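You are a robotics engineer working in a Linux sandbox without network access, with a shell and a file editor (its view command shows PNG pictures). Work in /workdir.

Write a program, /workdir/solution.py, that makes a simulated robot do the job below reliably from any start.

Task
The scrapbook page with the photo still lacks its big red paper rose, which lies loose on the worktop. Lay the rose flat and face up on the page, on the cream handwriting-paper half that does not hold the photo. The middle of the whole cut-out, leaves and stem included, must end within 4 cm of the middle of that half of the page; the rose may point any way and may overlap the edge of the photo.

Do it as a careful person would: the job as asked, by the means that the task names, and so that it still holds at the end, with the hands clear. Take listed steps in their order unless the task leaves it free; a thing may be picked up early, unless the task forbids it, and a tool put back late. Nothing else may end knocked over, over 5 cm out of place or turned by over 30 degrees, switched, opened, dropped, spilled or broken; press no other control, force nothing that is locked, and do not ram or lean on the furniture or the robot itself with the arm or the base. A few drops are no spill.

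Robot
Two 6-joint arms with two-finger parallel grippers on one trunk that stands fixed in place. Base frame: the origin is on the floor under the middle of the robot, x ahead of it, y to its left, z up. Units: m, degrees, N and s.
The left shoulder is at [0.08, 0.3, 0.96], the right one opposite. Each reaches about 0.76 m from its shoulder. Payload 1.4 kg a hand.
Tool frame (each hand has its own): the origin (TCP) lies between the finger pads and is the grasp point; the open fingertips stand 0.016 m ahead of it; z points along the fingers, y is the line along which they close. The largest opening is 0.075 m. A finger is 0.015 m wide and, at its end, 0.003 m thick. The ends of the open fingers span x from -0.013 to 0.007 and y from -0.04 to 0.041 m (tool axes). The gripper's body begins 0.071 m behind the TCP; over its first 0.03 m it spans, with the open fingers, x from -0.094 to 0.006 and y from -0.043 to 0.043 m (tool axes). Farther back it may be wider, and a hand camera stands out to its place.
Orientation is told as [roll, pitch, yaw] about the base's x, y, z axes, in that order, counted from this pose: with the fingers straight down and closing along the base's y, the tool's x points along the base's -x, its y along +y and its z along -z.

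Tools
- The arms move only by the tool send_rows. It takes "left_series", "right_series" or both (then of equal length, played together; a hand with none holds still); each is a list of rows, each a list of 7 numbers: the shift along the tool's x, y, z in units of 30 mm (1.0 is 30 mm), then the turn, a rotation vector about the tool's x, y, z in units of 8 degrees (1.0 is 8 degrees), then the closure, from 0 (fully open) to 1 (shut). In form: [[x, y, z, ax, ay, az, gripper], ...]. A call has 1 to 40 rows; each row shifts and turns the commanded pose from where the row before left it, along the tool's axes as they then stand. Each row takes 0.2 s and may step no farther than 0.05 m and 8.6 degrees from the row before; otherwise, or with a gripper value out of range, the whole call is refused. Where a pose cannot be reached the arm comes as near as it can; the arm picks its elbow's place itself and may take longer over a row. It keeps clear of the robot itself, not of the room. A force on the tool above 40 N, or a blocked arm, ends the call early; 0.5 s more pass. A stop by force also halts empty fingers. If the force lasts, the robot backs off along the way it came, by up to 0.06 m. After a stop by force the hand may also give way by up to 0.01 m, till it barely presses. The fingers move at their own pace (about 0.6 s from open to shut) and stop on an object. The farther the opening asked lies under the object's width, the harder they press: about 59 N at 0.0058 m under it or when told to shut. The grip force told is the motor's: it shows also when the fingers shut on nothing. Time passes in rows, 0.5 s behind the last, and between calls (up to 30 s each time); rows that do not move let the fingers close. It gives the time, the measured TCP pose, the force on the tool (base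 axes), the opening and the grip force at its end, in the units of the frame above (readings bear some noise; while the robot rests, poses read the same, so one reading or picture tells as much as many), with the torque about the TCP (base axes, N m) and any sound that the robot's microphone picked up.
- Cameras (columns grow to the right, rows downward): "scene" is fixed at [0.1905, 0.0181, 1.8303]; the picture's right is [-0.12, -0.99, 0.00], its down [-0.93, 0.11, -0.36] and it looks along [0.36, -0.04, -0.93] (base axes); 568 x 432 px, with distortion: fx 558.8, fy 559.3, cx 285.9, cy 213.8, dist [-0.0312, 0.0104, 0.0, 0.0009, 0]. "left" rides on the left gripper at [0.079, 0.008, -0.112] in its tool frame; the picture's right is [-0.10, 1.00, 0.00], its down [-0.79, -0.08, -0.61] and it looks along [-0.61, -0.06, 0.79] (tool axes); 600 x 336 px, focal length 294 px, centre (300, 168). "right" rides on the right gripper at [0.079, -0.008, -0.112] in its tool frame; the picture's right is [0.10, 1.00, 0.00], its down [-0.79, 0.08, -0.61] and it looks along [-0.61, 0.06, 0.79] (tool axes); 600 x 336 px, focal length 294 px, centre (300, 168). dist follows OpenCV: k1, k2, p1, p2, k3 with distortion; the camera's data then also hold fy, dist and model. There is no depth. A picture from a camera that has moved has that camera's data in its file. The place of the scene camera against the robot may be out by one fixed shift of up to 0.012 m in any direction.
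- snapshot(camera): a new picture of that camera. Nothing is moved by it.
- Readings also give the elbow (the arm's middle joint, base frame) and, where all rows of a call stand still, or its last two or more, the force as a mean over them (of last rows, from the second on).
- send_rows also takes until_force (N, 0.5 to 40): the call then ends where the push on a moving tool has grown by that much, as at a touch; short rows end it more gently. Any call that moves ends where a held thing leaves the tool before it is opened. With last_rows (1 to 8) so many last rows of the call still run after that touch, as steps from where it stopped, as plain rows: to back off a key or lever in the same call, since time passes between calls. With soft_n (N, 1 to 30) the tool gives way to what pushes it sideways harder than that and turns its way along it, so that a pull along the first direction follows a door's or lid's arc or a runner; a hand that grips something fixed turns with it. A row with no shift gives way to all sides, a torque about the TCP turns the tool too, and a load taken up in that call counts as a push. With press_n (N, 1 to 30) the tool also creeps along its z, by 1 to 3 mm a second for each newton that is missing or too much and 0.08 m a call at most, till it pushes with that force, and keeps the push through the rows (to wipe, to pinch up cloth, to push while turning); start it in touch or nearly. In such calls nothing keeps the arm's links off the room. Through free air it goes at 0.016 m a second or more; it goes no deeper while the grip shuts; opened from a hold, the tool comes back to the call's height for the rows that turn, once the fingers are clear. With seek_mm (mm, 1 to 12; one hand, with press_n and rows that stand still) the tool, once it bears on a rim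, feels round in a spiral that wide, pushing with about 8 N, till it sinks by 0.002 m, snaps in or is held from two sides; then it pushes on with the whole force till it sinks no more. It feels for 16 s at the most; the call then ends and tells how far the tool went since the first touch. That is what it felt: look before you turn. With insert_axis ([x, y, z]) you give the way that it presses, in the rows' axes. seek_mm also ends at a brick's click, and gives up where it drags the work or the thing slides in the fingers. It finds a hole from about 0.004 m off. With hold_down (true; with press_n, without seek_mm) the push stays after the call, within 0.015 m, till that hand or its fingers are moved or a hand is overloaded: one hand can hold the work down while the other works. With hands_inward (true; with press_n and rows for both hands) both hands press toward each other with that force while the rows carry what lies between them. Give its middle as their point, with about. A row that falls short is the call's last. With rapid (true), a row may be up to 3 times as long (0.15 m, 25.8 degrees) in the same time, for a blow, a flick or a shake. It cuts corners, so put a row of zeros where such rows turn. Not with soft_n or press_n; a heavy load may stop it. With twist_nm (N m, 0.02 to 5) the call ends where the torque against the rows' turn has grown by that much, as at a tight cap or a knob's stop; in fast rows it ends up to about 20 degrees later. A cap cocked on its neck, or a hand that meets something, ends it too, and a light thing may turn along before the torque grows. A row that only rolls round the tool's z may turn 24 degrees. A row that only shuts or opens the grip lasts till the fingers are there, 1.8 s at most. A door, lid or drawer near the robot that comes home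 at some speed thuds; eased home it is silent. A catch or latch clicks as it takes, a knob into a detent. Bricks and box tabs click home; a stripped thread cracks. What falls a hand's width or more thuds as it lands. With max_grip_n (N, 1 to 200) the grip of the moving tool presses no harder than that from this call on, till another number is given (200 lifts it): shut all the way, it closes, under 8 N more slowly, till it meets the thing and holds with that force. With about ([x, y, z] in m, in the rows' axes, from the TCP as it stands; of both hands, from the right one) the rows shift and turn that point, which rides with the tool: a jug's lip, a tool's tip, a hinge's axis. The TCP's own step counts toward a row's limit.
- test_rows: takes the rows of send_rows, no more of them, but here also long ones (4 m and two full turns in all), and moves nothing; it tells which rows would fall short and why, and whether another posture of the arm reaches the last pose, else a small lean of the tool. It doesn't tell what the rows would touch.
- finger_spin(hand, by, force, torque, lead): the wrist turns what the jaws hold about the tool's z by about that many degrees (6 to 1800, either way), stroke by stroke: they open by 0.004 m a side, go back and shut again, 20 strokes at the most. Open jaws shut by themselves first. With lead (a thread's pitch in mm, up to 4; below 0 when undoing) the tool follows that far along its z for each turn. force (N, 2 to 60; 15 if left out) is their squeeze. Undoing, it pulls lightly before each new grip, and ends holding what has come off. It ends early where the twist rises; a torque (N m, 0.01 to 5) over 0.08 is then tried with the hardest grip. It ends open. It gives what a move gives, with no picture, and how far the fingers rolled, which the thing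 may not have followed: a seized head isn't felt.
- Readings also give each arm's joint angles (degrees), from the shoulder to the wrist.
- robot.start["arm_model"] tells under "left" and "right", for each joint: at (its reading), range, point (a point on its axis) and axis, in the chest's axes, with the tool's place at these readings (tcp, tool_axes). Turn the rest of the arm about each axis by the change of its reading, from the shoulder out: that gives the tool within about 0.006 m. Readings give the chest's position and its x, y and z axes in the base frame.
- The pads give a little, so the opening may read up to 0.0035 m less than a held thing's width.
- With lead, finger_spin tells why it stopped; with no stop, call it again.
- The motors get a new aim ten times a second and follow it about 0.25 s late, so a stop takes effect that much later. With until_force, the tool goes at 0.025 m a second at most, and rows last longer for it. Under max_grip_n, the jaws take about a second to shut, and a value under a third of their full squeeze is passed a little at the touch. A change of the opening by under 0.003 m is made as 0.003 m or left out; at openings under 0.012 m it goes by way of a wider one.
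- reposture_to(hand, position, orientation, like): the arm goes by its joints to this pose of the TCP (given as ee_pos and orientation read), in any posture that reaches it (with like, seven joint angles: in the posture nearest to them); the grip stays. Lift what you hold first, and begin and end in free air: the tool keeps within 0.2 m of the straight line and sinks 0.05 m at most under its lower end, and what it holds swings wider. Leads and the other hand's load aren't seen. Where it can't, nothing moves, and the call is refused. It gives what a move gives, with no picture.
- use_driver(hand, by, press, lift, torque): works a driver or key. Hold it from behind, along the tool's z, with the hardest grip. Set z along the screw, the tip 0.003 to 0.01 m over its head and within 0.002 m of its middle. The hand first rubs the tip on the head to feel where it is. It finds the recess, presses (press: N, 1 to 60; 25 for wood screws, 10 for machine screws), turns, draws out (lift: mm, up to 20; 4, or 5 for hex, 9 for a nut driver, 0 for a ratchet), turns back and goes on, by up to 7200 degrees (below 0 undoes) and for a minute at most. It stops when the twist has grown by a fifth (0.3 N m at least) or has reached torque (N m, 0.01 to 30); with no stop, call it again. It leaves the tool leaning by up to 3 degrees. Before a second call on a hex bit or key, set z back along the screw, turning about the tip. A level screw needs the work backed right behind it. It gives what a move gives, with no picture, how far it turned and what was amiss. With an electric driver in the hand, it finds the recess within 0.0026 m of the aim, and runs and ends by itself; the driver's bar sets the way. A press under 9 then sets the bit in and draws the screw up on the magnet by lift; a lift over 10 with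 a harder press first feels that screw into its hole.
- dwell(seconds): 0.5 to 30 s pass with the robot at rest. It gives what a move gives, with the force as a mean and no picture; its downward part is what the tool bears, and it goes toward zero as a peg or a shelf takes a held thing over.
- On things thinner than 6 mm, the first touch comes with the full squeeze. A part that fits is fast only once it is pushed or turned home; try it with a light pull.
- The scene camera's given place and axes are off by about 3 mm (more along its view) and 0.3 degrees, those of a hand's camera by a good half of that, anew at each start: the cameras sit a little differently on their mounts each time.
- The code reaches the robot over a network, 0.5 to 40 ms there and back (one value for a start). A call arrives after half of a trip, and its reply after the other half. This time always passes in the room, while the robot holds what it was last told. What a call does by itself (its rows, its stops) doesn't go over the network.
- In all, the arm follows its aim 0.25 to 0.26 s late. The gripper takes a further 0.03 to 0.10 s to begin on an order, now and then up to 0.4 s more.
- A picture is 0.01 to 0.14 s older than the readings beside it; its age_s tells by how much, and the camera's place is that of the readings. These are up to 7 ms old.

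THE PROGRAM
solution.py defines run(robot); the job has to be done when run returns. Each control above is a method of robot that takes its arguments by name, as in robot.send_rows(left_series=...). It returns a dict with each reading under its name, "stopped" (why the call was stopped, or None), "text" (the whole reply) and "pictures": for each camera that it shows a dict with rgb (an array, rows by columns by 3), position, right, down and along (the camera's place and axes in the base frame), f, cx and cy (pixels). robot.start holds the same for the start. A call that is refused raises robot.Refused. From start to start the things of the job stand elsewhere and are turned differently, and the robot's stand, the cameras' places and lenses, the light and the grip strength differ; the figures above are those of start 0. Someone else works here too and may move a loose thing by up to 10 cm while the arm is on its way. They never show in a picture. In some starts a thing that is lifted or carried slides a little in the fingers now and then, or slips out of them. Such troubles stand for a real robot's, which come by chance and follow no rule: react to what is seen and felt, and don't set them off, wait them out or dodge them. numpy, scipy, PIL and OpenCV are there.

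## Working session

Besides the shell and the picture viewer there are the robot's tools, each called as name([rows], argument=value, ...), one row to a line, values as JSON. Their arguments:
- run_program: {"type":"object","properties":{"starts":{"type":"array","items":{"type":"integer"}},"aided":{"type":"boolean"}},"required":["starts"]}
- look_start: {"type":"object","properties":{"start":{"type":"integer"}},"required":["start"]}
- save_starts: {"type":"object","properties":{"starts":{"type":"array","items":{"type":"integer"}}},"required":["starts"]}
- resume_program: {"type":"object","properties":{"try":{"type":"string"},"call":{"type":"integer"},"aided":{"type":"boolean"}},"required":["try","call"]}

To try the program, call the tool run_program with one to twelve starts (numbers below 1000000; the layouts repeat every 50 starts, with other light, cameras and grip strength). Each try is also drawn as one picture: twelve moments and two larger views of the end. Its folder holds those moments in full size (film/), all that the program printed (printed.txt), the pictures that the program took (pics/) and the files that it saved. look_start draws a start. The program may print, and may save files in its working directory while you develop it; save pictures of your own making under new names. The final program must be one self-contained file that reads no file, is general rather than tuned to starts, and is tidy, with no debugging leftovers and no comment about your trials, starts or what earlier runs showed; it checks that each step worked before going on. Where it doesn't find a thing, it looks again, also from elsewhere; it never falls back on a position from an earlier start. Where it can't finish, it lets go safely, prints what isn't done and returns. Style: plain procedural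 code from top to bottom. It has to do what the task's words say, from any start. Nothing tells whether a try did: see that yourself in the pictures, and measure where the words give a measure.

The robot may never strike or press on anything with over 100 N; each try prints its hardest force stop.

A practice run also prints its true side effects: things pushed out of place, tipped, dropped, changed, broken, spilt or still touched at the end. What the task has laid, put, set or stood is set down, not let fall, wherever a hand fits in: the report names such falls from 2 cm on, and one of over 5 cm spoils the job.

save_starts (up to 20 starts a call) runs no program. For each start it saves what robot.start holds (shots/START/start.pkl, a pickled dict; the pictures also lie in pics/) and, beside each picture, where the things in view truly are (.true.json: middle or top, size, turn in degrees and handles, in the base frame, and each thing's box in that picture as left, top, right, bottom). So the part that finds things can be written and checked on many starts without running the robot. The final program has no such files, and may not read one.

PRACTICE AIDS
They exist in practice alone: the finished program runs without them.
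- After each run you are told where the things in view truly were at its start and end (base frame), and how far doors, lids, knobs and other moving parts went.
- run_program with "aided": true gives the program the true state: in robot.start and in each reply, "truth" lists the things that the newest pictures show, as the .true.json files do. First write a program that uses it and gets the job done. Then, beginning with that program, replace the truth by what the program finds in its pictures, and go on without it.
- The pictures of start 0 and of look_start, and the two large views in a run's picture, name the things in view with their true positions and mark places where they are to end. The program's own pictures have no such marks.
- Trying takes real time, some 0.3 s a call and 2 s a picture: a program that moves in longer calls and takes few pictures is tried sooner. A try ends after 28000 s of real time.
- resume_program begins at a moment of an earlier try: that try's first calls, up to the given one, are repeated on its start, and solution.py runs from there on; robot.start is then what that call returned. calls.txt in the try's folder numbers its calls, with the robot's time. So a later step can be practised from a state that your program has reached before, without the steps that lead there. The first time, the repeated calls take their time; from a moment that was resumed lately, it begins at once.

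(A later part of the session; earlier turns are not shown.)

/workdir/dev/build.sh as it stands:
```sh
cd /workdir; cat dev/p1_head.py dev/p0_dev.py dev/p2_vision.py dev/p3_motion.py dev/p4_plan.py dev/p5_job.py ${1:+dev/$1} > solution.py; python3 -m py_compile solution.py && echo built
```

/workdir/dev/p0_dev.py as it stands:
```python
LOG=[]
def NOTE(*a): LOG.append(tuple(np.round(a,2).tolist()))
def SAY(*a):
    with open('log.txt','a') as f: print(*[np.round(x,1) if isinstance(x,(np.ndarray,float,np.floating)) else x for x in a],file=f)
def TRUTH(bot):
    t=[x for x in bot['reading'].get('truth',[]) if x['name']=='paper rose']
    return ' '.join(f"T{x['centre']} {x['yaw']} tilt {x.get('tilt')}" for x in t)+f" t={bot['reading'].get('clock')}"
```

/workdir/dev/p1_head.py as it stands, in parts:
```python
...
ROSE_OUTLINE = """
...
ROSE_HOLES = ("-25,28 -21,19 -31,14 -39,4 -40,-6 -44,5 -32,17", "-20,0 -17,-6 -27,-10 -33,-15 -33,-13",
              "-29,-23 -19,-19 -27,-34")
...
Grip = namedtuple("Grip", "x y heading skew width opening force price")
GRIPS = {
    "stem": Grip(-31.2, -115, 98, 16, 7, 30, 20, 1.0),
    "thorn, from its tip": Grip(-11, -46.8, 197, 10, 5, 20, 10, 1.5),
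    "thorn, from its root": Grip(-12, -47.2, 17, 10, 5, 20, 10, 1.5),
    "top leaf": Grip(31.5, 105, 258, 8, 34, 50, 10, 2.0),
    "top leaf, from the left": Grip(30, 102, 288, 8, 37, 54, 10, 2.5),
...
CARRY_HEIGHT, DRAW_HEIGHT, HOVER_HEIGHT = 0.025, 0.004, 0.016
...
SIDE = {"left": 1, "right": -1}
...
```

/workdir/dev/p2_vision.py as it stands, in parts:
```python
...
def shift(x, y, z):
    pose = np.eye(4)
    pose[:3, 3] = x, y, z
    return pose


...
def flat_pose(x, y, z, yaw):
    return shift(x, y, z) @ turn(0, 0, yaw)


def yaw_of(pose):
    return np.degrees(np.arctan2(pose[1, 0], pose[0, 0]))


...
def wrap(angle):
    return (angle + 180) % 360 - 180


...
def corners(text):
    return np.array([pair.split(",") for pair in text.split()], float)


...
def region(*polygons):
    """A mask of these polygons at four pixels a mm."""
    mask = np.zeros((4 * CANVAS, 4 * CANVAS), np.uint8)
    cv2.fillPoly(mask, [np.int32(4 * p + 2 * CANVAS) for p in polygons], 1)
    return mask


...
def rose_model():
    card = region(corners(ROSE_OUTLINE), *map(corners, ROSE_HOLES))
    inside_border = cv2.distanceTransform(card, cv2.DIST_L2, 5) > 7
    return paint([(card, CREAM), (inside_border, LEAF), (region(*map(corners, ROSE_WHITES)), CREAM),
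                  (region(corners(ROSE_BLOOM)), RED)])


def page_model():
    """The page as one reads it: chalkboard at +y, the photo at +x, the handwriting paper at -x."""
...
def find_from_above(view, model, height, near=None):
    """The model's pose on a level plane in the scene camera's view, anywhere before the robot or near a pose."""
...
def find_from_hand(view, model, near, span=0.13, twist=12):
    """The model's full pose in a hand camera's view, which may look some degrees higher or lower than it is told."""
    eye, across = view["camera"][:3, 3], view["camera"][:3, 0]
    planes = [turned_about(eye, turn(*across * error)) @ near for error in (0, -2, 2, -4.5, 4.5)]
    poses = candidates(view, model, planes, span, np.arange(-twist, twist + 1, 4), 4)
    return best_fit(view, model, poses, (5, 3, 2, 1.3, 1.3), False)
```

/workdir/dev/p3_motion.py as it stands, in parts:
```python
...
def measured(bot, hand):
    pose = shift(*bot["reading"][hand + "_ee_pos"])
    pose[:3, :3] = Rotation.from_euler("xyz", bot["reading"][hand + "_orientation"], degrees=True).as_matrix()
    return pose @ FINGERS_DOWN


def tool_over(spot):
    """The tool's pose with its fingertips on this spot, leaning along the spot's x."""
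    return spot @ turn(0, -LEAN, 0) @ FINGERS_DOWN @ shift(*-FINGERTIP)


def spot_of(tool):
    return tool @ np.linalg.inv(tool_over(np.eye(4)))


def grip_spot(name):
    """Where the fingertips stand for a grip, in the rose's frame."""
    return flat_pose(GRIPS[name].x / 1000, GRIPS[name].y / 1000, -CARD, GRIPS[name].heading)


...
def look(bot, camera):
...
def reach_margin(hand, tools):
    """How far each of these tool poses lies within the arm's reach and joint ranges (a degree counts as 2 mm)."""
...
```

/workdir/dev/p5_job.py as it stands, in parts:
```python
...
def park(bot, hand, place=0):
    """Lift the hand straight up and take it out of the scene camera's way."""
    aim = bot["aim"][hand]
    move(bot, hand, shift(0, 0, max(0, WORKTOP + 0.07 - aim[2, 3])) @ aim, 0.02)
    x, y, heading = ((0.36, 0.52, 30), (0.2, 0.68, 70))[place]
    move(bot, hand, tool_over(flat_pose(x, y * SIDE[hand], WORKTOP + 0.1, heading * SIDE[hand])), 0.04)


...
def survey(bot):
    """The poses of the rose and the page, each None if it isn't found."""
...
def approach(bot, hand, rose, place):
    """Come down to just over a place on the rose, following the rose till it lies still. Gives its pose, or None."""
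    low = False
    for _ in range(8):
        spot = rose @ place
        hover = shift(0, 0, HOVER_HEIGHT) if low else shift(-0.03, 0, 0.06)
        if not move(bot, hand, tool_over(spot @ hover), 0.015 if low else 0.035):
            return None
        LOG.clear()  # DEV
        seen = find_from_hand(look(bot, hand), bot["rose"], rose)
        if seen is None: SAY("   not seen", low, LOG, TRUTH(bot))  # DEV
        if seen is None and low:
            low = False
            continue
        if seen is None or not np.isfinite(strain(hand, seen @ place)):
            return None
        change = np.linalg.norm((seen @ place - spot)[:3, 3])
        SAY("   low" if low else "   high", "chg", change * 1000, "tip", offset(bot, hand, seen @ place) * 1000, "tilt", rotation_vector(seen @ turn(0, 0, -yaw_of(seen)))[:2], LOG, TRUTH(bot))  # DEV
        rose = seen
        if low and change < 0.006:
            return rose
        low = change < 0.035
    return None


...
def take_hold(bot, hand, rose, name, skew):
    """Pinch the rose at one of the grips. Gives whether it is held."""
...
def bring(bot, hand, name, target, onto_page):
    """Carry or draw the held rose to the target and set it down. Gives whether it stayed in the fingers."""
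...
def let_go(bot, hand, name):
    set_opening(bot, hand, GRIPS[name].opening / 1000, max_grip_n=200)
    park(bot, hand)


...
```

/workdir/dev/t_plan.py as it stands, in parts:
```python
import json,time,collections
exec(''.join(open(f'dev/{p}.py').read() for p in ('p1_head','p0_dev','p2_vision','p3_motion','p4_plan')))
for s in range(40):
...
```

run_program(starts=[18,24,32], aided=true)

```text
start 18: the program ran to its end; ended at 133 s after 111 calls; force stops 0; side effects: none; picture: runs/012_start18/film.png
truly, at the start (base frame, m): paper rose middle [0.59, -0.318, 0.903], turned 83.0 degrees; scrapbook page middle [0.62, 0.05, 0.9], turned -90.0 degrees; park photo middle [0.572, 0.008, 0.901], turned -90.0 degrees; foam square middle [0.733, 0.319, 0.901], turned -90.0 degrees; foam square middle [0.733, 0.331, 0.901], turned -90.0 degrees; foam square middle [0.733, 0.343, 0.901], turned -90.0 degrees; foam square middle [0.733, 0.356, 0.901], turned -90.0 degrees; foam square middle [0.745, 0.294, 0.901], turned -90.0 degrees; foam square middle [0.745, 0.306, 0.901], turned -90.0 degrees; foam square middle [0.745, 0.281, 0.901], turned -90.0 degrees; foam square middle [0.745, 0.319, 0.901], turned -90.0 degrees; foam square middle [0.745, 0.331, 0.901], turned -90.0 degrees; foam square middle [0.745, 0.343, 0.901], turned -90.0 degrees; foam square middle [0.745, 0.356, 0.901], turned -90.0 degrees; foam square middle [0.758, 0.294, 0.901], turned -90.0 degrees; foam square middle [0.758, 0.306, 0.901], turned -90.0 degrees
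truly, at the end (base frame, m): paper rose middle [0.654, -0.277, 0.903], turned 118.0 degrees; scrapbook page middle [0.62, 0.05, 0.9], turned -90.0 degrees; park photo middle [0.572, 0.008, 0.901], turned -90.0 degrees; foam square middle [0.733, 0.319, 0.901], turned -90.0 degrees; foam square middle [0.733, 0.331, 0.901], turned -90.0 degrees; foam square middle [0.733, 0.343, 0.901], turned -90.0 degrees; foam square middle [0.733, 0.356, 0.901], turned -90.0 degrees; foam square middle [0.745, 0.294, 0.901], turned -90.0 degrees; foam square middle [0.745, 0.306, 0.901], turned -90.0 degrees; foam square middle [0.745, 0.281, 0.901], turned -90.0 degrees; foam square middle [0.745, 0.319, 0.901], turned -90.0 degrees; foam square middle [0.745, 0.331, 0.901], turned -90.0 degrees; foam square middle [0.745, 0.343, 0.901], turned -90.0 degrees; foam square middle [0.745, 0.356, 0.901], turned -90.0 degrees; foam square middle [0.758, 0.294, 0.901], turned -90.0 degrees; foam square middle [0.758, 0.306, 0.901], turned -90.0 degrees
truly, parts that move: top right drawer unit drawer slides from 0 (shut) to 475 (open) mm: 0 at the start, 0 to 0 on the way, 0 at the end; top middle drawer unit drawer slides from 0 (shut) to 475 (open) mm: 0 at the start, 0 to 0 on the way, 0 at the end
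A move ended early: stopped in row 2 (right hand): the held thing left the tool; the commanded pose is now the measured one
A move ended early: out of reach
A move ended early: stopped in row 6 (right hand): the held thing left the tool; the commanded pose is now the measured one
A move ended early: out of reach
A move ended early: stopped in row 2 (right hand): the held thing left the tool; the commanded pose is now the measured one

start 24: the program ran to its end; ended at 143 s after 125 calls; force stops 0; side effects: none; picture: runs/012_start24/film.png
truly, at the start (base frame, m): paper rose middle [0.527, -0.261, 0.903], turned 76.0 degrees; scrapbook page middle [0.57, 0.1, 0.9], turned -90.0 degrees; park photo middle [0.522, 0.058, 0.901], turned -90.0 degrees; foam square middle [0.683, 0.369, 0.901], turned -90.0 degrees; foam square middle [0.683, 0.381, 0.901], turned -90.0 degrees; foam square middle [0.683, 0.393, 0.901], turned -90.0 degrees; foam square middle [0.695, 0.331, 0.901], turned -90.0 degrees; top middle drawer unit drawer middle [0.627, 0.1, 0.779], slid to 0.0 (shut 0.0, open 0.475); top right drawer unit drawer middle [0.627, -0.5, 0.779], slid to 0.0 (shut 0.0, open 0.475); foam square middle [0.695, 0.344, 0.901], turned -90.0 degrees; foam square middle [0.683, 0.406, 0.901], turned -90.0 degrees; foam square middle [0.695, 0.356, 0.901], turned -90.0 degrees; foam square middle [0.695, 0.369, 0.901], turned -90.0 degrees; foam square middle [0.695, 0.381, 0.901], turned -90.0 degrees; foam square middle [0.695, 0.393, 0.901], turned -90.0 degrees; foam square middle [0.708, 0.307, 0.901], turned -90.0 degrees
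truly, at the end (base frame, m): paper rose middle [0.639, -0.244, 0.903], turned 113.0 degrees; scrapbook page middle [0.57, 0.1, 0.9], turned -90.0 degrees; park photo middle [0.522, 0.058, 0.901], turned -90.0 degrees; top right drawer unit drawer middle [0.627, -0.5, 0.779], slid to 0.0 (shut 0.0, open 0.475); foam square middle [0.683, 0.369, 0.901], turned -90.0 degrees; foam square middle [0.683, 0.381, 0.901], turned -90.0 degrees; foam square middle [0.683, 0.393, 0.901], turned -90.0 degrees; foam square middle [0.695, 0.331, 0.901], turned -90.0 degrees; top middle drawer unit drawer middle [0.627, 0.1, 0.779], slid to 0.0 (shut 0.0, open 0.475); foam square middle [0.695, 0.344, 0.901], turned -90.0 degrees; foam square middle [0.683, 0.406, 0.901], turned -90.0 degrees; foam square middle [0.695, 0.356, 0.901], turned -90.0 degrees; foam square middle [0.695, 0.369, 0.901], turned -90.0 degrees; foam square middle [0.695, 0.381, 0.901], turned -90.0 degrees; foam square middle [0.695, 0.393, 0.901], turned -90.0 degrees; foam square middle [0.708, 0.307, 0.901], turned -90.0 degrees
truly, parts that move: top middle drawer unit drawer slides from 0 (shut) to 475 (open) mm: 0 at the start, 0 to 0 on the way, 0 at the end; top right drawer unit drawer slides from 0 (shut) to 475 (open) mm: 0 at the start, 0 to 0 on the way, 0 at the end
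A move ended early: stopped in row 2 (right hand): the held thing left the tool; the commanded pose is now the measured one
A move ended early: stopped in row 6 (right hand): the held thing left the tool; the commanded pose is now the measured one
A move ended early: stopped in row 2 (right hand): the held thing left the tool; the commanded pose is now the measured one

start 32: the program ran to its end; ended at 152 s after 133 calls; force stops 0; side effects: none; picture: runs/012_start32/film.png
truly, at the start (base frame, m): paper rose middle [0.615, -0.282, 0.903], turned 63.0 degrees; scrapbook page middle [0.57, 0.05, 0.9], turned -90.0 degrees; park photo middle [0.522, 0.008, 0.901], turned -90.0 degrees; foam square middle [0.683, 0.319, 0.901], turned -90.0 degrees; foam square middle [0.683, 0.331, 0.901], turned -90.0 degrees; foam square middle [0.683, 0.343, 0.901], turned -90.0 degrees; foam square middle [0.683, 0.356, 0.901], turned -90.0 degrees; foam square middle [0.695, 0.294, 0.901], turned -90.0 degrees; foam square middle [0.695, 0.306, 0.901], turned -90.0 degrees; foam square middle [0.695, 0.281, 0.901], turned -90.0 degrees; foam square middle [0.695, 0.319, 0.901], turned -90.0 degrees; foam square middle [0.695, 0.331, 0.901], turned -90.0 degrees; foam square middle [0.695, 0.343, 0.901], turned -90.0 degrees; foam square middle [0.695, 0.356, 0.901], turned -90.0 degrees; foam square middle [0.708, 0.294, 0.901], turned -90.0 degrees; foam square middle [0.708, 0.306, 0.901], turned -90.0 degrees
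truly, at the end (base frame, m): paper rose middle [0.546, -0.304, 0.903], turned 65.0 degrees; scrapbook page middle [0.57, 0.05, 0.9], turned -90.0 degrees; top right drawer unit drawer middle [0.627, -0.55, 0.779], slid to 0.0 (shut 0.0, open 0.475); park photo middle [0.522, 0.008, 0.901], turned -90.0 degrees; foam square middle [0.683, 0.319, 0.901], turned -90.0 degrees; foam square middle [0.683, 0.331, 0.901], turned -90.0 degrees; foam square middle [0.683, 0.343, 0.901], turned -90.0 degrees; foam square middle [0.683, 0.356, 0.901], turned -90.0 degrees; foam square middle [0.695, 0.294, 0.901], turned -90.0 degrees; foam square middle [0.695, 0.306, 0.901], turned -90.0 degrees; foam square middle [0.695, 0.281, 0.901], turned -90.0 degrees; foam square middle [0.695, 0.319, 0.901], turned -90.0 degrees; foam square middle [0.695, 0.331, 0.901], turned -90.0 degrees; foam square middle [0.695, 0.343, 0.901], turned -90.0 degrees; foam square middle [0.695, 0.356, 0.901], turned -90.0 degrees; foam square middle [0.708, 0.294, 0.901], turned -90.0 degrees
truly, parts that move: top right drawer unit drawer slides from 0 (shut) to 475 (open) mm: 0 at the start, 0 to 0 on the way, 0 at the end; top middle drawer unit drawer slides from 0 (shut) to 475 (open) mm: 0 at the start, 0 to 0 on the way, 0 at the end; second right drawer unit drawer slides from 0 (shut) to 475 (open) mm: 0 at the start, 0 to 0 on the way, 0 at the end
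A move ended early: stopped in row 1 (right hand): the held thing left the tool; the commanded pose is now the measured one
A move ended early: stopped in row 3 (right hand): the held thing left the tool; the commanded pose is now the measured one
A move ended early: stopped in row 3 (right hand): the held thing left the tool; the commanded pose is now the measured one
```

```bash
cd /workdir; for s in 18 24 32; do echo == $s; grep -E "DO|closed|in rose|lost|RESULT|after|!!!" runs/012_start$s/log.txt | cut -c1-200; done
```

```text
== 18
DO neck10 -18.7
   closed 30.6 [ 0.5 -4.1  1.4]
   in rose [22.3 92.5 -1.8] 256.8 T[0.591, -0.391, 0.903] 84.0 tilt 0 t=21.4
!!! stopped stopped in row 2 (right hand): the held thing left the tool; the commanded pose is now the measured one False
   lost 0.0 T[0.591, -0.391, 0.903] 84.0 tilt 0 t=25.9
RESULT neck10 False 0.0
   after T[0.591, -0.391, 0.903] 84.0 tilt 0 t=30.4 target [ 648.5 -296.3] 115.0
DO par6 -46.2
   closed 30.0 [ 0.6 -0.3 -1. ]
   in rose [ 29.8 101.7  -4.6] 230.2 T[0.591, -0.391, 0.903] 84.0 tilt 0 t=43.0
RESULT par6 True 30.0
!!! stopped None True
   after T[0.621, -0.301, 0.903] 112.0 tilt 0 t=57.6 target [ 608.5 -296.3] 115.0
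DO neck6 10.3
   closed 0.0 [-5.   1.2 -1.4]
   in rose [ 35.4 132.2  -4.5] 251.8 T[0.652, -0.279, 0.903] 118.0 tilt 0 t=67.6
RESULT neck6 False 0.0
   after T[0.652, -0.279, 0.903] 118.0 tilt 0 t=72.7 target [ 648.5 -296.3] 65.0
DO par20 -11.5
   closed 27.9 [-5.3  2.1 -2.1]
   in rose [ 35.5 109.9  -4.9] 230.8 T[0.654, -0.277, 0.903] 118.0 tilt 0 t=81.8
!!! stopped stopped in row 6 (right hand): the held thing left the tool; the commanded pose is now the measured one False
   lost 8.9 T[0.654, -0.277, 0.903] 118.0 tilt 0 t=86.2
RESULT par20 False 8.9
   after T[0.654, -0.277, 0.903] 118.0 tilt 0 t=90.8 target [ 608.5 -296.3] 65.0
DO neckL10 38.3
   closed 0.0 [ 7.  -4.7  3.1]
   in rose [25.2 80.7 -0.4] 281.1 T[0.654, -0.277, 0.903] 118.0 tilt 0 t=105.8
RESULT neckL10 False 0.0
!!! stopped None True
   after T[0.654, -0.277, 0.903] 118.0 tilt 0 t=111.9 target [ 648.5 -296.3] 65.0
DO neck20 16.3
   closed 32.5 [-7.3  0.4 -0.2]
   in rose [29.9 99.9 -3.5] 257.2 T[0.654, -0.277, 0.903] 118.0 tilt 0 t=120.4
!!! stopped stopped in row 2 (right hand): the held thing left the tool; the commanded pose is now the measured one False
   lost 0.0 T[0.654, -0.277, 0.903] 118.0 tilt 0 t=126.7
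RESULT neck20 False 0.0
   after T[0.654, -0.277, 0.903] 118.0 tilt 0 t=132.6 target [ 608.5 -296.3] 65.0
== 24
DO neck10 -26.1
   closed 29.7 [-0.7 -4.9  3.1]
   in rose [23.2 94.2 -0.3] 258.7 T[0.527, -0.261, 0.903] 76.0 tilt 0 t=17.9
!!! stopped stopped in row 2 (right hand): the held thing left the tool; the commanded pose is now the measured one False
   lost 0.0 T[0.527, -0.261, 0.903] 76.0 tilt 0 t=23.0
RESULT neck10 False 0.0
   after T[0.527, -0.261, 0.903] 76.0 tilt 0 t=28.4 target [ 588.7 -261.1] 115.0
DO par6 -54.1
   closed 30.2 [ 0.8  0.1 -0.2]
   in rose [ 30.  100.6  -4.2] 230.7 T[0.527, -0.261, 0.903] 76.0 tilt 0 t=41.3
!!! stopped stopped in row 6 (right hand): the held thing left the tool; the commanded pose is now the measured one False
   lost 5.9 T[0.527, -0.261, 0.903] 76.0 tilt 0 t=45.2
RESULT par6 False 5.9
   after T[0.527, -0.261, 0.903] 76.0 tilt 0 t=50.0 target [ 548.7 -261.2] 115.0
DO neck6 -26.1
   closed 34.7 [ 3.4 -5.1  1.5]
   in rose [21.7 89.9 -1.8] 258.0 T[0.527, -0.261, 0.903] 76.0 tilt 0 t=62.0
!!! stopped stopped in row 2 (right hand): the held thing left the tool; the commanded pose is now the measured one False
   lost 0.0 T[0.527, -0.261, 0.903] 76.0 tilt 0 t=67.2
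RESULT neck6 False 0.0
   after T[0.527, -0.261, 0.903] 76.0 tilt 0 t=72.4 target [ 588.7 -261.1] 115.0
DO par20 -54.1
   closed 29.7 [ 0.6  0.6 -0.3]
   in rose [ 30.3 100.6  -4. ] 230.6 T[0.527, -0.261, 0.903] 76.0 tilt 0 t=85.3
RESULT par20 True 29.7
   after T[0.56, -0.264, 0.903] 112.0 tilt 0 t=100.2 target [ 548.7 -261.2] 115.0
DO neckL10 32.5
   closed 0.0 [ 9.8 -1.7  4.2]
   in rose [28.4 79.9  0.5] 280.3 T[0.639, -0.244, 0.903] 113.0 tilt 0 t=118.0
RESULT neckL10 False 0.0
   after T[0.639, -0.244, 0.903] 113.0 tilt 0 t=124.1 target [ 588.7 -261.1] 65.0
DO neck20 10.8
   closed 0.0 [7.3 0.8 3.4]
   in rose [26.7 85.4  0.2] 257.7 T[0.639, -0.244, 0.903] 113.0 tilt 0 t=138.0
RESULT neck20 False 0.0
   after T[0.639, -0.244, 0.903] 113.0 tilt 0 t=143.4 target [ 548.7 -261.2] 65.0
== 32
DO neck10 -38.3
!!! stopped stopped in row 1 (right hand): the held thing left the tool; the commanded pose is now the measured one False
   closed 12.6 [-0.  -1.6  3.3]
   in rose [25.7 93.3 -0.9] 258.1 T[0.623, -0.34, 0.903] 65.0 tilt 0 t=21.8
   lost 0.0 T[0.623, -0.34, 0.903] 65.0 tilt 0 t=26.8
RESULT neck10 False 0.0
   after T[0.623, -0.34, 0.903] 65.0 tilt 0 t=32.0 target [ 589.9 -302.1] 115.0
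DO par6 -64.4
   closed 29.9 [-0.7  0.  -2.2]
   in rose [ 31.7 103.7  -5.6] 230.2 T[0.623, -0.34, 0.903] 65.0 tilt 0 t=43.7
RESULT par6 True 29.9
   after T[0.564, -0.305, 0.903] 114.0 tilt 0 t=58.6 target [ 549.9 -302.3] 115.0
DO neck6 12.1
!!! stopped stopped in row 3 (right hand): the held thing left the tool; the commanded pose is now the measured one False
   closed 8.5 [ 8. -2.  3.]
   in rose [24.7 85.1 -0.8] 257.7 T[0.564, -0.305, 0.903] 114.0 tilt 0 t=71.4
   lost 0.0 T[0.564, -0.305, 0.903] 114.0 tilt 0 t=76.2
RESULT neck6 False 0.0
   after T[0.564, -0.305, 0.903] 114.0 tilt 0 t=81.5 target [ 589.9 -302.1] 65.0
DO par20 -16.0
   closed 29.6 [ 1.9  1.4 -1.5]
   in rose [ 29.2 100.8  -5.7] 230.9 T[0.565, -0.304, 0.903] 113.0 tilt 0 t=93.7
RESULT par20 True 29.6
   after T[0.546, -0.304, 0.903] 65.0 tilt 0 t=107.8 target [ 549.9 -302.3] 65.0
DO neckL10 -15.2
   closed 0.0 [ 7.3 -1.1  2.2]
   in rose [27.6 82.3 -1.3] 279.9 T[0.546, -0.304, 0.903] 65.0 tilt 0 t=122.9
RESULT neckL10 False 0.0
   after T[0.546, -0.304, 0.903] 65.0 tilt 0 t=128.8 target [ 589.9 -302.1] 115.0
DO neck20 -37.2
!!! stopped stopped in row 3 (right hand): the held thing left the tool; the commanded pose is now the measured one False
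   closed 15.3 [ 4.2 -2.5  2.3]
   in rose [25.3 89.2 -1.6] 257.9 T[0.546, -0.304, 0.903] 65.0 tilt 0 t=142.3
   lost 0.0 T[0.546, -0.304, 0.903] 65.0 tilt 0 t=147.2
RESULT neck20 False 0.0
   after T[0.546, -0.304, 0.903] 65.0 tilt 0 t=152.1 target [ 549.9 -302.3] 115.0
```

```bash
cd /workdir; ls runs/012_start24/pics | grep -v json | tr '\n' ' '; sed -n 1,45p runs/012_start24/calls.txt | tr '\n' ';'; echo; sed -n 1,24p runs/012_start24/log.txt | cut -c1-260
```

```text
000_left.png 000_right.png 000_scene.png 003_scene.png 005_right.png 008_right.png 018_right.png 026_scene.png 028_right.png 031_right.png 041_right.png 048_scene.png 050_right.png 053_right.png 063_right.png 071_scene.png 073_right.png 076_right.png 086_right.png 103_scene.png 105_right.png 107_right.png 110_right.png 112_right.png 122_right.png 127_scene.png 129_right.png 131_right.png 142_right.png 146_scene.png 1 1.7 s send_rows;2 4.1 s send_rows;3 4.1 s snapshot;4 8.2 s send_rows;5 8.2 s snapshot;6 10.0 s send_rows;7 10.0 s snapshot;8 11.2 s send_rows;9 11.9 s send_rows;10 12.6 s send_rows;11 13.3 s send_rows;12 14.1 s send_rows;13 14.8 s send_rows;14 15.5 s send_rows;15 17.9 s send_rows;16 17.9 s snapshot;17 19.9 s send_rows;18 23.0 s send_rows;19 25.2 s send_rows;20 26.3 s send_rows;21 28.4 s send_rows;22 28.4 s snapshot;23 31.7 s send_rows;24 31.7 s snapshot;25 33.5 s send_rows;26 33.5 s snapshot;27 34.7 s send_rows;28 35.4 s send_rows;29 36.1 s send_rows;30 36.8 s send_rows;31 37.5 s send_rows;32 38.2 s send_rows;33 39.0 s send_rows;34 41.3 s send_rows;35 41.3 s snapshot;36 42.7 s send_rows;37 45.2 s send_rows;38 46.7 s send_rows;39 47.8 s send_rows;40 50.0 s send_rows;41 50.0 s snapshot;42 53.2 s send_rows;43 53.2 s snapshot;44 55.0 s send_rows;45 55.0 s snapshot;
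survey [ 526.8 -270.5   75.9] [568.   88.9 -89.9] [(0.72, 1.0), (0.63, 1.0)] T[0.527, -0.261, 0.903] 76.0 tilt 0 t=4.1
DO neck10 -26.1
   high chg 10.5 tip [-31.2 -11.6  59. ] tilt [-1.2 -1.3] [(0.77, 0.8)] T[0.527, -0.261, 0.903] 76.0 tilt 0 t=8.2
   low chg 2.1 tip [-1.8  3.9 21.2] tilt [-1.3 -1.4] [(0.71, 0.65)] T[0.527, -0.261, 0.903] 76.0 tilt 0 t=10.0
   down [-1.8, 3.9, 21.2, 17.5] .. [1.2, 0.2, 11.5, 7.0] [0.9, -0.9, 8.4, 3.5] [0.1, -0.7, 2.9, -0.0] [-0.7, -1.7, 0.4, -3.5] [1.5, -2.7, 0.0, -7.0] [-2.8, -0.6, 1.5]
   closed 29.7 [-0.7 -4.9  3.1]
   in rose [23.2 94.2 -0.3] 258.7 T[0.527, -0.261, 0.903] 76.0 tilt 0 t=17.9
!!! stopped stopped in row 2 (right hand): the held thing left the tool; the commanded pose is now the measured one False
   lifted [-1.9  1.   2.2]
   lost 0.0 T[0.527, -0.261, 0.903] 76.0 tilt 0 t=23.0
RESULT neck10 False 0.0
   after T[0.527, -0.261, 0.903] 76.0 tilt 0 t=28.4 target [ 588.7 -261.1] 115.0
DO par6 -54.1
   high chg 11.6 tip [-26.4  -9.2  59.7] tilt [-1.5 -1.7] [(0.76, 0.81)] T[0.527, -0.261, 0.903] 76.0 tilt 0 t=31.7
   low chg 2.1 tip [-1.1  2.  21.5] tilt [-1.7 -1.5] [(0.74, 0.75)] T[0.527, -0.261, 0.903] 76.0 tilt 0 t=33.5
   down [-1.1, 2.0, 21.5, 16.6] .. [0.6, 0.7, 11.3, 6.1] [0.2, 0.9, 8.0, 2.6] [-0.5, -0.7, 3.1, -0.9] [-0.3, -0.4, 0.6, -4.4] [0.2, -0.1, -0.2, -7.9] [-1.8, 1.3, 3.7]
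   closed 30.2 [ 0.8  0.1 -0.2]
   in rose [ 30.  100.6  -4.2] 230.7 T[0.527, -0.261, 0.903] 76.0 tilt 0 t=41.3
   lifted [-0.3  0.2  0.7]
!!! stopped stopped in row 6 (right hand): the held thing left the tool; the commanded pose is now the measured one False
   lost 5.9 T[0.527, -0.261, 0.903] 76.0 tilt 0 t=45.2
RESULT par6 False 5.9
   after T[0.527, -0.261, 0.903] 76.0 tilt 0 t=50.0 target [ 548.7 -261.2] 115.0
DO neck6 -26.1
```

```bash
cd /workdir; python3 - <<'E'
import cv2,numpy as np
fs=['runs/012_start24/pics/018_right.png','runs/012_start24/pics/041_right.png','runs/012_start24/pics/063_right.png','runs/012_start24/pics/086_right.png']
ims=[cv2.resize(cv2.imread(f)[40:190,170:430][::-1,::-1],None,fx=2.6,fy=2.6,interpolation=cv2.INTER_CUBIC) for f in fs]
ims=[(255*(i/255.)**0.6).astype(np.uint8) for i in ims]
cv2.imwrite('dev/v.png',np.vstack([np.hstack(ims[:2]),np.hstack(ims[2:])]))
E
```

```text
(no output)
```

View /workdir/dev/v.png

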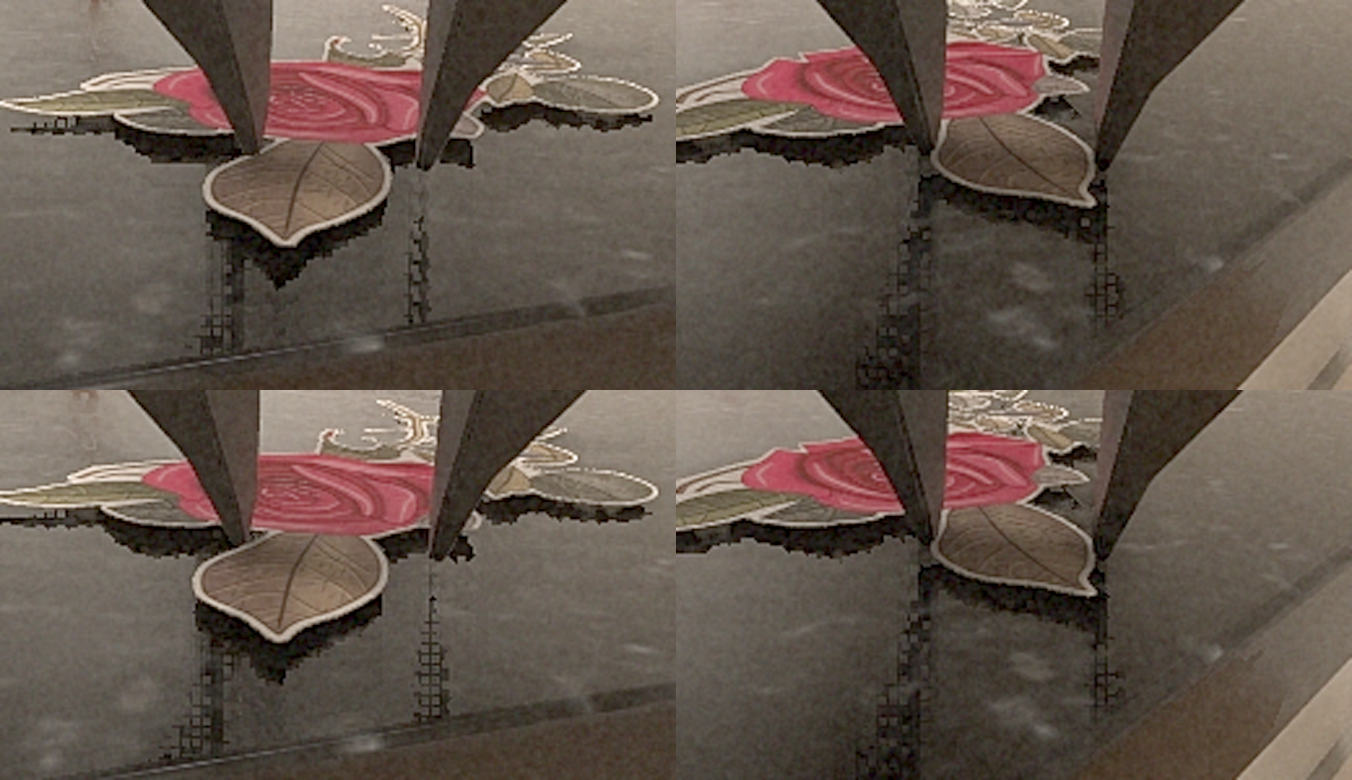

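```bash
cd /workdir; export OMP_NUM_THREADS=1 OPENBLAS_NUM_THREADS=1
cat > dev/t_search.py <<'E'
exec(''.join(open(f'dev/{p}.py').read() for p in ('p1_head','p0_dev','p2_vision','p3_motion')))
card=region(corners(ROSE_OUTLINE),*map(corners,ROSE_HOLES)).astype(np.float32)
card=cv2.resize(cv2.GaussianBlur(card,(0,0),3),(720,720),interpolation=cv2.INTER_AREA) # 2px/mm
res=[]
for h in range(0,180,4):
    M=cv2.getRotationMatrix2D((359.5,359.5),h,1); R=cv2.warpAffine(card,M,(720,720))>0.5   # heading along +x of R
    Mi=cv2.invertAffineTransform(M)
    def runs(x,half):
        col=R[:,x-half:x+half+1].any(1).astype(int); d=np.diff(col); return np.where(d==1)[0],np.where(d==-1)[0]
    for x in range(60,660,2):
        a,b=runs(x,8); A,B=runs(x,14)
        for i in range(len(a)):
            for j in range(i,len(a)):
                w=(b[j]-a[i])/2
                if w>58 or w<3: continue
                # slope of the outermost edge within the section
                def edge(xx,top):
                    c=np.where(R[a[i]:b[j]+2,xx])[0]
                    return None if len(c)==0 else (c.max() if top else c.min())
                E=[[edge(xx,t) for xx in (x-8,x-4,x,x+4,x+8)] for t in (0,1)]
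                if any(e is None for r in E for e in r): continue
                E=np.array(E,float); sl=np.abs(np.degrees(np.arctan((E[:,-1]-E[:,0])/16))).max()
                if sl>11: continue
                wide=R[:,x-14:x+15].any(1)
                def free(y0,s):
                    n=0;best=0
                    for k in range(0,60):
                        if wide[y0+s*k]:
                            if best>0 or k>7: break
                        else: best+=1
                    return best/2
                f=min(free(a[i],-1),free(b[j]+1,1))
                if f>=6:
                    p=(Mi@[x,(a[i]+b[j]+1)/2,1]-359.5)/2; res.append((h,*np.round(p,1),w,round(sl),f))
groups=[]
for r in sorted(res,key=lambda r:r[4]-min(r[5],12)):
    for g in groups:
        if np.hypot(r[1]-g[0][1],r[2]-g[0][2])<9 and abs(wrap(2*(r[0]-g[0][0])))<30 and abs(r[3]-g[0][3])<8: g.append(r); break
    else: groups.append([r])
for g in groups:
    G=np.array(g); 
    if len(g)>=4: print([float(x) for x in g[0]],'n',len(g),'mean',np.round(np.median(G,0),1))
E
python3 dev/t_search.py
```

```text
[96.0, -33.0, -101.8, 9.0, 0.0, 13.0] n 77 mean [  96.   -32.8 -103.7    9.5    7.    15.5]
[100.0, -29.6, -121.7, 7.5, 0.0, 29.5] n 62 mean [ 100.   -30.2 -118.6    8.5    7.    29.5]
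[116.0, -50.8, -83.5, 57.5, 0.0, 26.0] n 37 mean [112.  -49.2 -87.1  57.5   7.   29.5]
[40.0, -66.6, -74.2, 54.0, 0.0, 8.5] n 52 mean [ 36.  -68.8 -76.4  54.5   7.   13. ]
[48.0, 31.4, 102.5, 31.5, 4.0, 12.5] n 46 mean [ 52.   31.7 102.6  31.5   7.   13. ]
[64.0, 31.1, 101.9, 32.5, 4.0, 30.0] n 21 mean [ 68.   31.2 102.   32.5  11.   30. ]
[96.0, -31.6, -110.7, 9.0, 4.0, 27.0] n 10 mean [ 100.   -31.4 -111.6    9.     7.    29.5]
[84.0, 10.4, -17.9, 6.5, 0.0, 7.0] n 48 mean [ 84.   10.5 -17.9   7.5   7.    6.5]
[16.0, 59.1, 52.3, 56.0, 7.0, 12.5] n 18 mean [16.  58.4 52.3 56.2 11.  10.8]
[80.0, 31.3, 102.4, 33.0, 7.0, 29.5] n 7 mean [ 80.   31.7 103.3  33.5  11.   29.5]
[64.0, -41.2, -53.1, 39.5, 4.0, 8.5] n 20 mean [ 64.  -41.4 -53.5  39.8   7.    7.5]
[16.0, -57.5, -12.6, 22.5, 4.0, 6.5] n 9 mean [ 20.  -59.6 -13.1  23.5  11.    6. ]
[44.0, -63.4, -85.2, 33.5, 4.0, 6.5] n 16 mean [ 48.  -63.6 -85.6  34.    9.    6.5]
[84.0, -56.0, -42.1, 34.5, 4.0, 6.5] n 4 mean [ 86.  -56.  -42.   34.5   5.5   6.5]
[44.0, -65.4, -18.3, 23.5, 7.0, 9.0] n 13 mean [ 40.  -64.3 -16.4  23.5  11.    8. ]
[60.0, 6.6, -30.1, 6.5, 4.0, 6.0] n 9 mean [ 64.    8.  -28.1   7.    7.    6.5]
[72.0, -49.6, -49.9, 20.5, 4.0, 6.0] n 18 mean [ 80.  -49.9 -49.8  21.   11.    6.5]
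[32.0, -83.2, -60.8, 13.0, 7.0, 7.0] n 15 mean [ 36.  -83.7 -61.4  13.   11.    6.5]
[72.0, -29.3, -61.7, 10.5, 7.0, 7.0] n 8 mean [ 72.  -29.2 -62.   10.5  11.    6.5]
```

View /workdir/dev/rose_sharp.png

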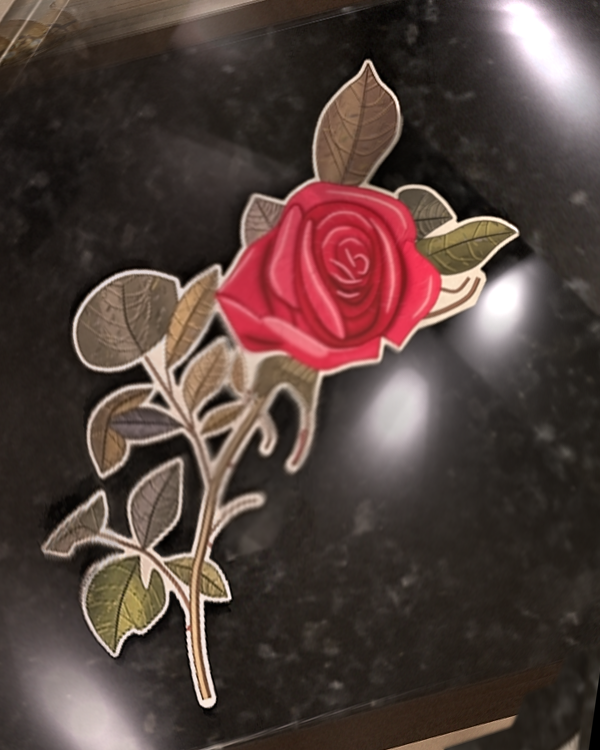

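```bash
cd /workdir; python3 - <<'E'
s=open('dev/p5_job.py').read()
s=s.replace('''        hover = shift(0, 0, HOVER_HEIGHT) if low else shift(-0.03, 0, 0.06)
''','''        hover = shift(0, 0, HOVER_HEIGHT) if low else shift(min(0, np.linalg.inv(place)[0, 3]) - 0.03, 0, 0.06)
''')
open('dev/p5_job.py','w').write(s)
E
cat > dev/ex4.py <<'E'

GRIPS.update({'wide296':Grip(-50,-85,294,0,57,75,20,1),'wide114':Grip(-50,-85,114,0,57,75,20,1),'leaf245':Grip(31.2,102,245,0,32,50,20,1),'leaf290':Grip(30.5,102,292,0,37,54,20,1),
 'stemf':Grip(-31.8,-110,278,0,7,28,20,1),'wide38':Grip(-68,-76,37,0,54,70,20,1),'side196':Grip(58.6,52.3,196,0,56,72,20,1),'side77':Grip(77,48.5,195,0,36,54,20,1),
 'thornf':GRIPS['thorn, from its root'],'thorn':GRIPS['thorn, from its tip']})
PLAN={37:[('wide296',0,55),('leaf245',0,35),('leaf290',0,55),('stemf',0,35),('wide296',0,55),('leaf245',0,35),('leaf290',0,55)],
      -9:[('wide38',0,-30),('thornf',10,-5),('thornf',-10,-30),('wide38',0,-70),('stem',16,-80),('stem',-16,-70),('wide114',0,-110)],
      168:[('side196',0,140),('side77',0,175),('thorn',10,140),('thorn',-10,175),('side196',0,140),('side77',0,175)]}
def run(robot):
    bot = {"robot": robot, "reading": robot.start, "closure": dict.fromkeys(SIDE, 0.0),
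           "rose": rose_model(), "page": page_model()}
    bot["aim"] = {hand: measured(bot, hand) for hand in SIDE}
    hand='right'; park(bot,hand)
    rose,page=survey(bot)
    for name,skew,yaw in PLAN[min(PLAN,key=lambda k:abs(wrap(k-yaw_of(rose))))]:
        rose=flat_pose(*rose[:2,3],0.904,yaw_of(rose))
        SAY('DO',name,skew,yaw_of(rose@grip_spot(name)),'margin',reach_margin(hand,tool_over(rose@grip_spot(name)))*1000)
        target=page@flat_pose(0.35,-0.03,0.003,0); target=flat_pose(*target[:3,3],yaw)
        take_hold(bot,hand,rose,name,skew)
        ok=0.002<bot['reading']['right_width']<(GRIPS[name].width+6)/1000
        if ok:
            LOG.clear(); r=find_from_hand(look(bot,hand),bot['rose'],spot_of(measured(bot,hand))@np.linalg.inv(grip_spot(name)),0.03,16)
            if r is not None:
                D=np.linalg.inv(r)@spot_of(measured(bot,hand)); SAY('   in rose',D[:3,3]*1000,yaw_of(D)%360,TRUTH(bot))
            ok=bring(bot,hand,name,target,False)
        SAY('RESULT',name,ok,bot['reading']['right_width']*1000)
        let_go(bot,hand,name)
        rose=find_from_above(look(bot,'scene'),bot['rose'],0.904); SAY('   after',TRUTH(bot),'target',target[:2,3]*1000,yaw_of(target))
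E
sh dev/build.sh ex4.py
```

```text
built
```

run_program(starts=[36,33,26], aided=true)

```text
start 36: the program ran to its end; ended at 173 s after 134 calls; force stops 0; side effects: none; picture: runs/013_start36/film.png
truly, at the start (base frame, m): paper rose middle [0.465, -0.23, 0.903], turned 38.0 degrees; scrapbook page middle [0.52, 0.1, 0.9], turned -90.0 degrees; park photo middle [0.472, 0.058, 0.901], turned -90.0 degrees; top middle drawer unit drawer middle [0.577, 0.1, 0.779], slid to 0.0 (shut 0.0, open 0.475); top right drawer unit drawer middle [0.577, -0.5, 0.779], slid to 0.0 (shut 0.0, open 0.475); foam square middle [0.633, 0.369, 0.901], turned -90.0 degrees; foam square middle [0.645, 0.331, 0.901], turned -90.0 degrees; foam square middle [0.645, 0.344, 0.901], turned -90.0 degrees; foam square middle [0.633, 0.381, 0.901], turned -90.0 degrees; foam square middle [0.645, 0.356, 0.901], turned -90.0 degrees; foam square middle [0.658, 0.307, 0.901], turned -90.0 degrees; foam square middle [0.633, 0.393, 0.901], turned -90.0 degrees; foam square middle [0.658, 0.319, 0.901], turned -90.0 degrees; foam square middle [0.645, 0.369, 0.901], turned -90.0 degrees; foam square middle [0.658, 0.331, 0.901], turned -90.0 degrees; foam square middle [0.633, 0.406, 0.901], turned -90.0 degrees
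truly, at the end (base frame, m): paper rose middle [0.478, -0.253, 0.903], turned 56.0 degrees; scrapbook page middle [0.52, 0.1, 0.9], turned -90.0 degrees; park photo middle [0.472, 0.058, 0.901], turned -90.0 degrees; top right drawer unit drawer middle [0.577, -0.5, 0.779], slid to 0.0 (shut 0.0, open 0.475); top middle drawer unit drawer middle [0.577, 0.1, 0.779], slid to 0.0 (shut 0.0, open 0.475); foam square middle [0.633, 0.369, 0.901], turned -90.0 degrees; foam square middle [0.645, 0.331, 0.901], turned -90.0 degrees; foam square middle [0.645, 0.344, 0.901], turned -90.0 degrees; foam square middle [0.633, 0.381, 0.901], turned -90.0 degrees; foam square middle [0.645, 0.356, 0.901], turned -90.0 degrees; foam square middle [0.658, 0.307, 0.901], turned -90.0 degrees; foam square middle [0.633, 0.393, 0.901], turned -90.0 degrees; foam square middle [0.658, 0.319, 0.901], turned -90.0 degrees; foam square middle [0.645, 0.369, 0.901], turned -90.0 degrees; foam square middle [0.658, 0.331, 0.901], turned -90.0 degrees; foam square middle [0.633, 0.406, 0.901], turned -90.0 degrees
truly, parts that move: top middle drawer unit drawer slides from 0 (shut) to 475 (open) mm: 0 at the start, 0 to 0 on the way, 0 at the end; top right drawer unit drawer slides from 0 (shut) to 475 (open) mm: 0 at the start, 0 to 0 on the way, 0 at the end
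A move ended early: stopped in row 2 (right hand): the held thing left the tool; the commanded pose is now the measured one
A move ended early: out of reach
A move ended early: stopped in row 2 (right hand): the held thing left the tool; the commanded pose is now the measured one
A move ended early: out of reach

start 33: the program ran to its end; ended at 158 s after 144 calls; force stops 0; side effects: none; picture: runs/013_start33/film.png
truly, at the start (base frame, m): paper rose middle [0.514, -0.351, 0.903], turned -9.0 degrees; scrapbook page middle [0.57, 0.05, 0.9], turned -90.0 degrees; top right drawer unit drawer middle [0.627, -0.55, 0.779], slid to 0.0 (shut 0.0, open 0.475); park photo middle [0.522, 0.008, 0.901], turned -90.0 degrees; foam square middle [0.683, 0.319, 0.901], turned -90.0 degrees; foam square middle [0.683, 0.331, 0.901], turned -90.0 degrees; foam square middle [0.683, 0.343, 0.901], turned -90.0 degrees; foam square middle [0.683, 0.356, 0.901], turned -90.0 degrees; foam square middle [0.695, 0.294, 0.901], turned -90.0 degrees; foam square middle [0.695, 0.306, 0.901], turned -90.0 degrees; foam square middle [0.695, 0.281, 0.901], turned -90.0 degrees; foam square middle [0.695, 0.319, 0.901], turned -90.0 degrees; foam square middle [0.695, 0.331, 0.901], turned -90.0 degrees; foam square middle [0.695, 0.343, 0.901], turned -90.0 degrees; foam square middle [0.695, 0.356, 0.901], turned -90.0 degrees; foam square middle [0.708, 0.294, 0.901], turned -90.0 degrees
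truly, at the end (base frame, m): paper rose middle [0.548, -0.299, 0.903], turned -106.0 degrees; scrapbook page middle [0.57, 0.05, 0.9], turned -90.0 degrees; top right drawer unit drawer middle [0.627, -0.55, 0.779], slid to 0.0 (shut 0.0, open 0.475); park photo middle [0.522, 0.008, 0.901], turned -90.0 degrees; foam square middle [0.683, 0.319, 0.901], turned -90.0 degrees; foam square middle [0.683, 0.331, 0.901], turned -90.0 degrees; foam square middle [0.683, 0.343, 0.901], turned -90.0 degrees; foam square middle [0.683, 0.356, 0.901], turned -90.0 degrees; foam square middle [0.695, 0.306, 0.901], turned -90.0 degrees; foam square middle [0.695, 0.294, 0.901], turned -90.0 degrees; foam square middle [0.695, 0.319, 0.901], turned -90.0 degrees; foam square middle [0.695, 0.281, 0.901], turned -90.0 degrees; foam square middle [0.695, 0.331, 0.901], turned -90.0 degrees; foam square middle [0.695, 0.343, 0.901], turned -90.0 degrees; foam square middle [0.695, 0.356, 0.901], turned -90.0 degrees; foam square middle [0.708, 0.306, 0.901], turned -90.0 degrees
truly, parts that move: top right drawer unit drawer slides from 0 (shut) to 475 (open) mm: 0 at the start, 0 to 0 on the way, 0 at the end; second right drawer unit drawer slides from 0 (shut) to 475 (open) mm: 0 at the start, 0 to 0 on the way, 0 at the end; top middle drawer unit drawer slides from 0 (shut) to 475 (open) mm: 0 at the start, 0 to 0 on the way, 0 at the end
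A move ended early: stopped in row 6 (right hand): the held thing left the tool; the commanded pose is now the measured one
A move ended early: stopped in row 3 (right hand): the held thing left the tool; the commanded pose is now the measured one
A move ended early: stopped in row 1 (right hand): the held thing left the tool; the commanded pose is now the measured one

start 26: the program ran to its end; ended at 141 s after 123 calls; force stops 0; side effects: none; picture: runs/013_start26/film.png
truly, at the start (base frame, m): paper rose middle [0.558, -0.329, 0.903], turned 168.0 degrees; scrapbook page middle [0.62, 0.05, 0.9], turned -90.0 degrees; park photo middle [0.572, 0.008, 0.901], turned -90.0 degrees; foam square liner middle [0.77, 0.3, 0.9], turned -90.0 degrees; top middle drawer unit drawer middle [0.677, 0.05, 0.779], slid to 0.0 (shut 0.0, open 0.475); top right drawer unit drawer middle [0.677, -0.55, 0.779], slid to 0.0 (shut 0.0, open 0.475)
truly, at the end (base frame, m): paper rose middle [0.57, -0.323, 0.903], turned 169.0 degrees; scrapbook page middle [0.62, 0.05, 0.9], turned -90.0 degrees; park photo middle [0.572, 0.008, 0.901], turned -90.0 degrees; foam square liner middle [0.77, 0.3, 0.9], turned -90.0 degrees; top middle drawer unit drawer middle [0.677, 0.05, 0.779], slid to 0.0 (shut 0.0, open 0.475); top right drawer unit drawer middle [0.677, -0.55, 0.779], slid to 0.0 (shut 0.0, open 0.475)
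truly, parts that move: top middle drawer unit drawer slides from 0 (shut) to 475 (open) mm: 0 at the start, 0 to 0 on the way, 0 at the end; top right drawer unit drawer slides from 0 (shut) to 475 (open) mm: 0 at the start, 0 to 0 on the way, 0 at the end; second right drawer unit drawer slides from 0 (shut) to 475 (open) mm: 0 at the start, 0 to 0 on the way, 0 at the end; second middle drawer unit drawer slides from 0 (shut) to 475 (open) mm: 0 at the start, 0 to 0 on the way, 0 at the end
A move ended early: stopped in row 1 (right hand): the held thing left the tool; the commanded pose is now the measured one
A move ended early: stopped in row 8 (right hand): the held thing left the tool; the commanded pose is now the measured one
A move ended early: stopped in row 1 (right hand): the held thing left the tool; the commanded pose is now the measured one
```

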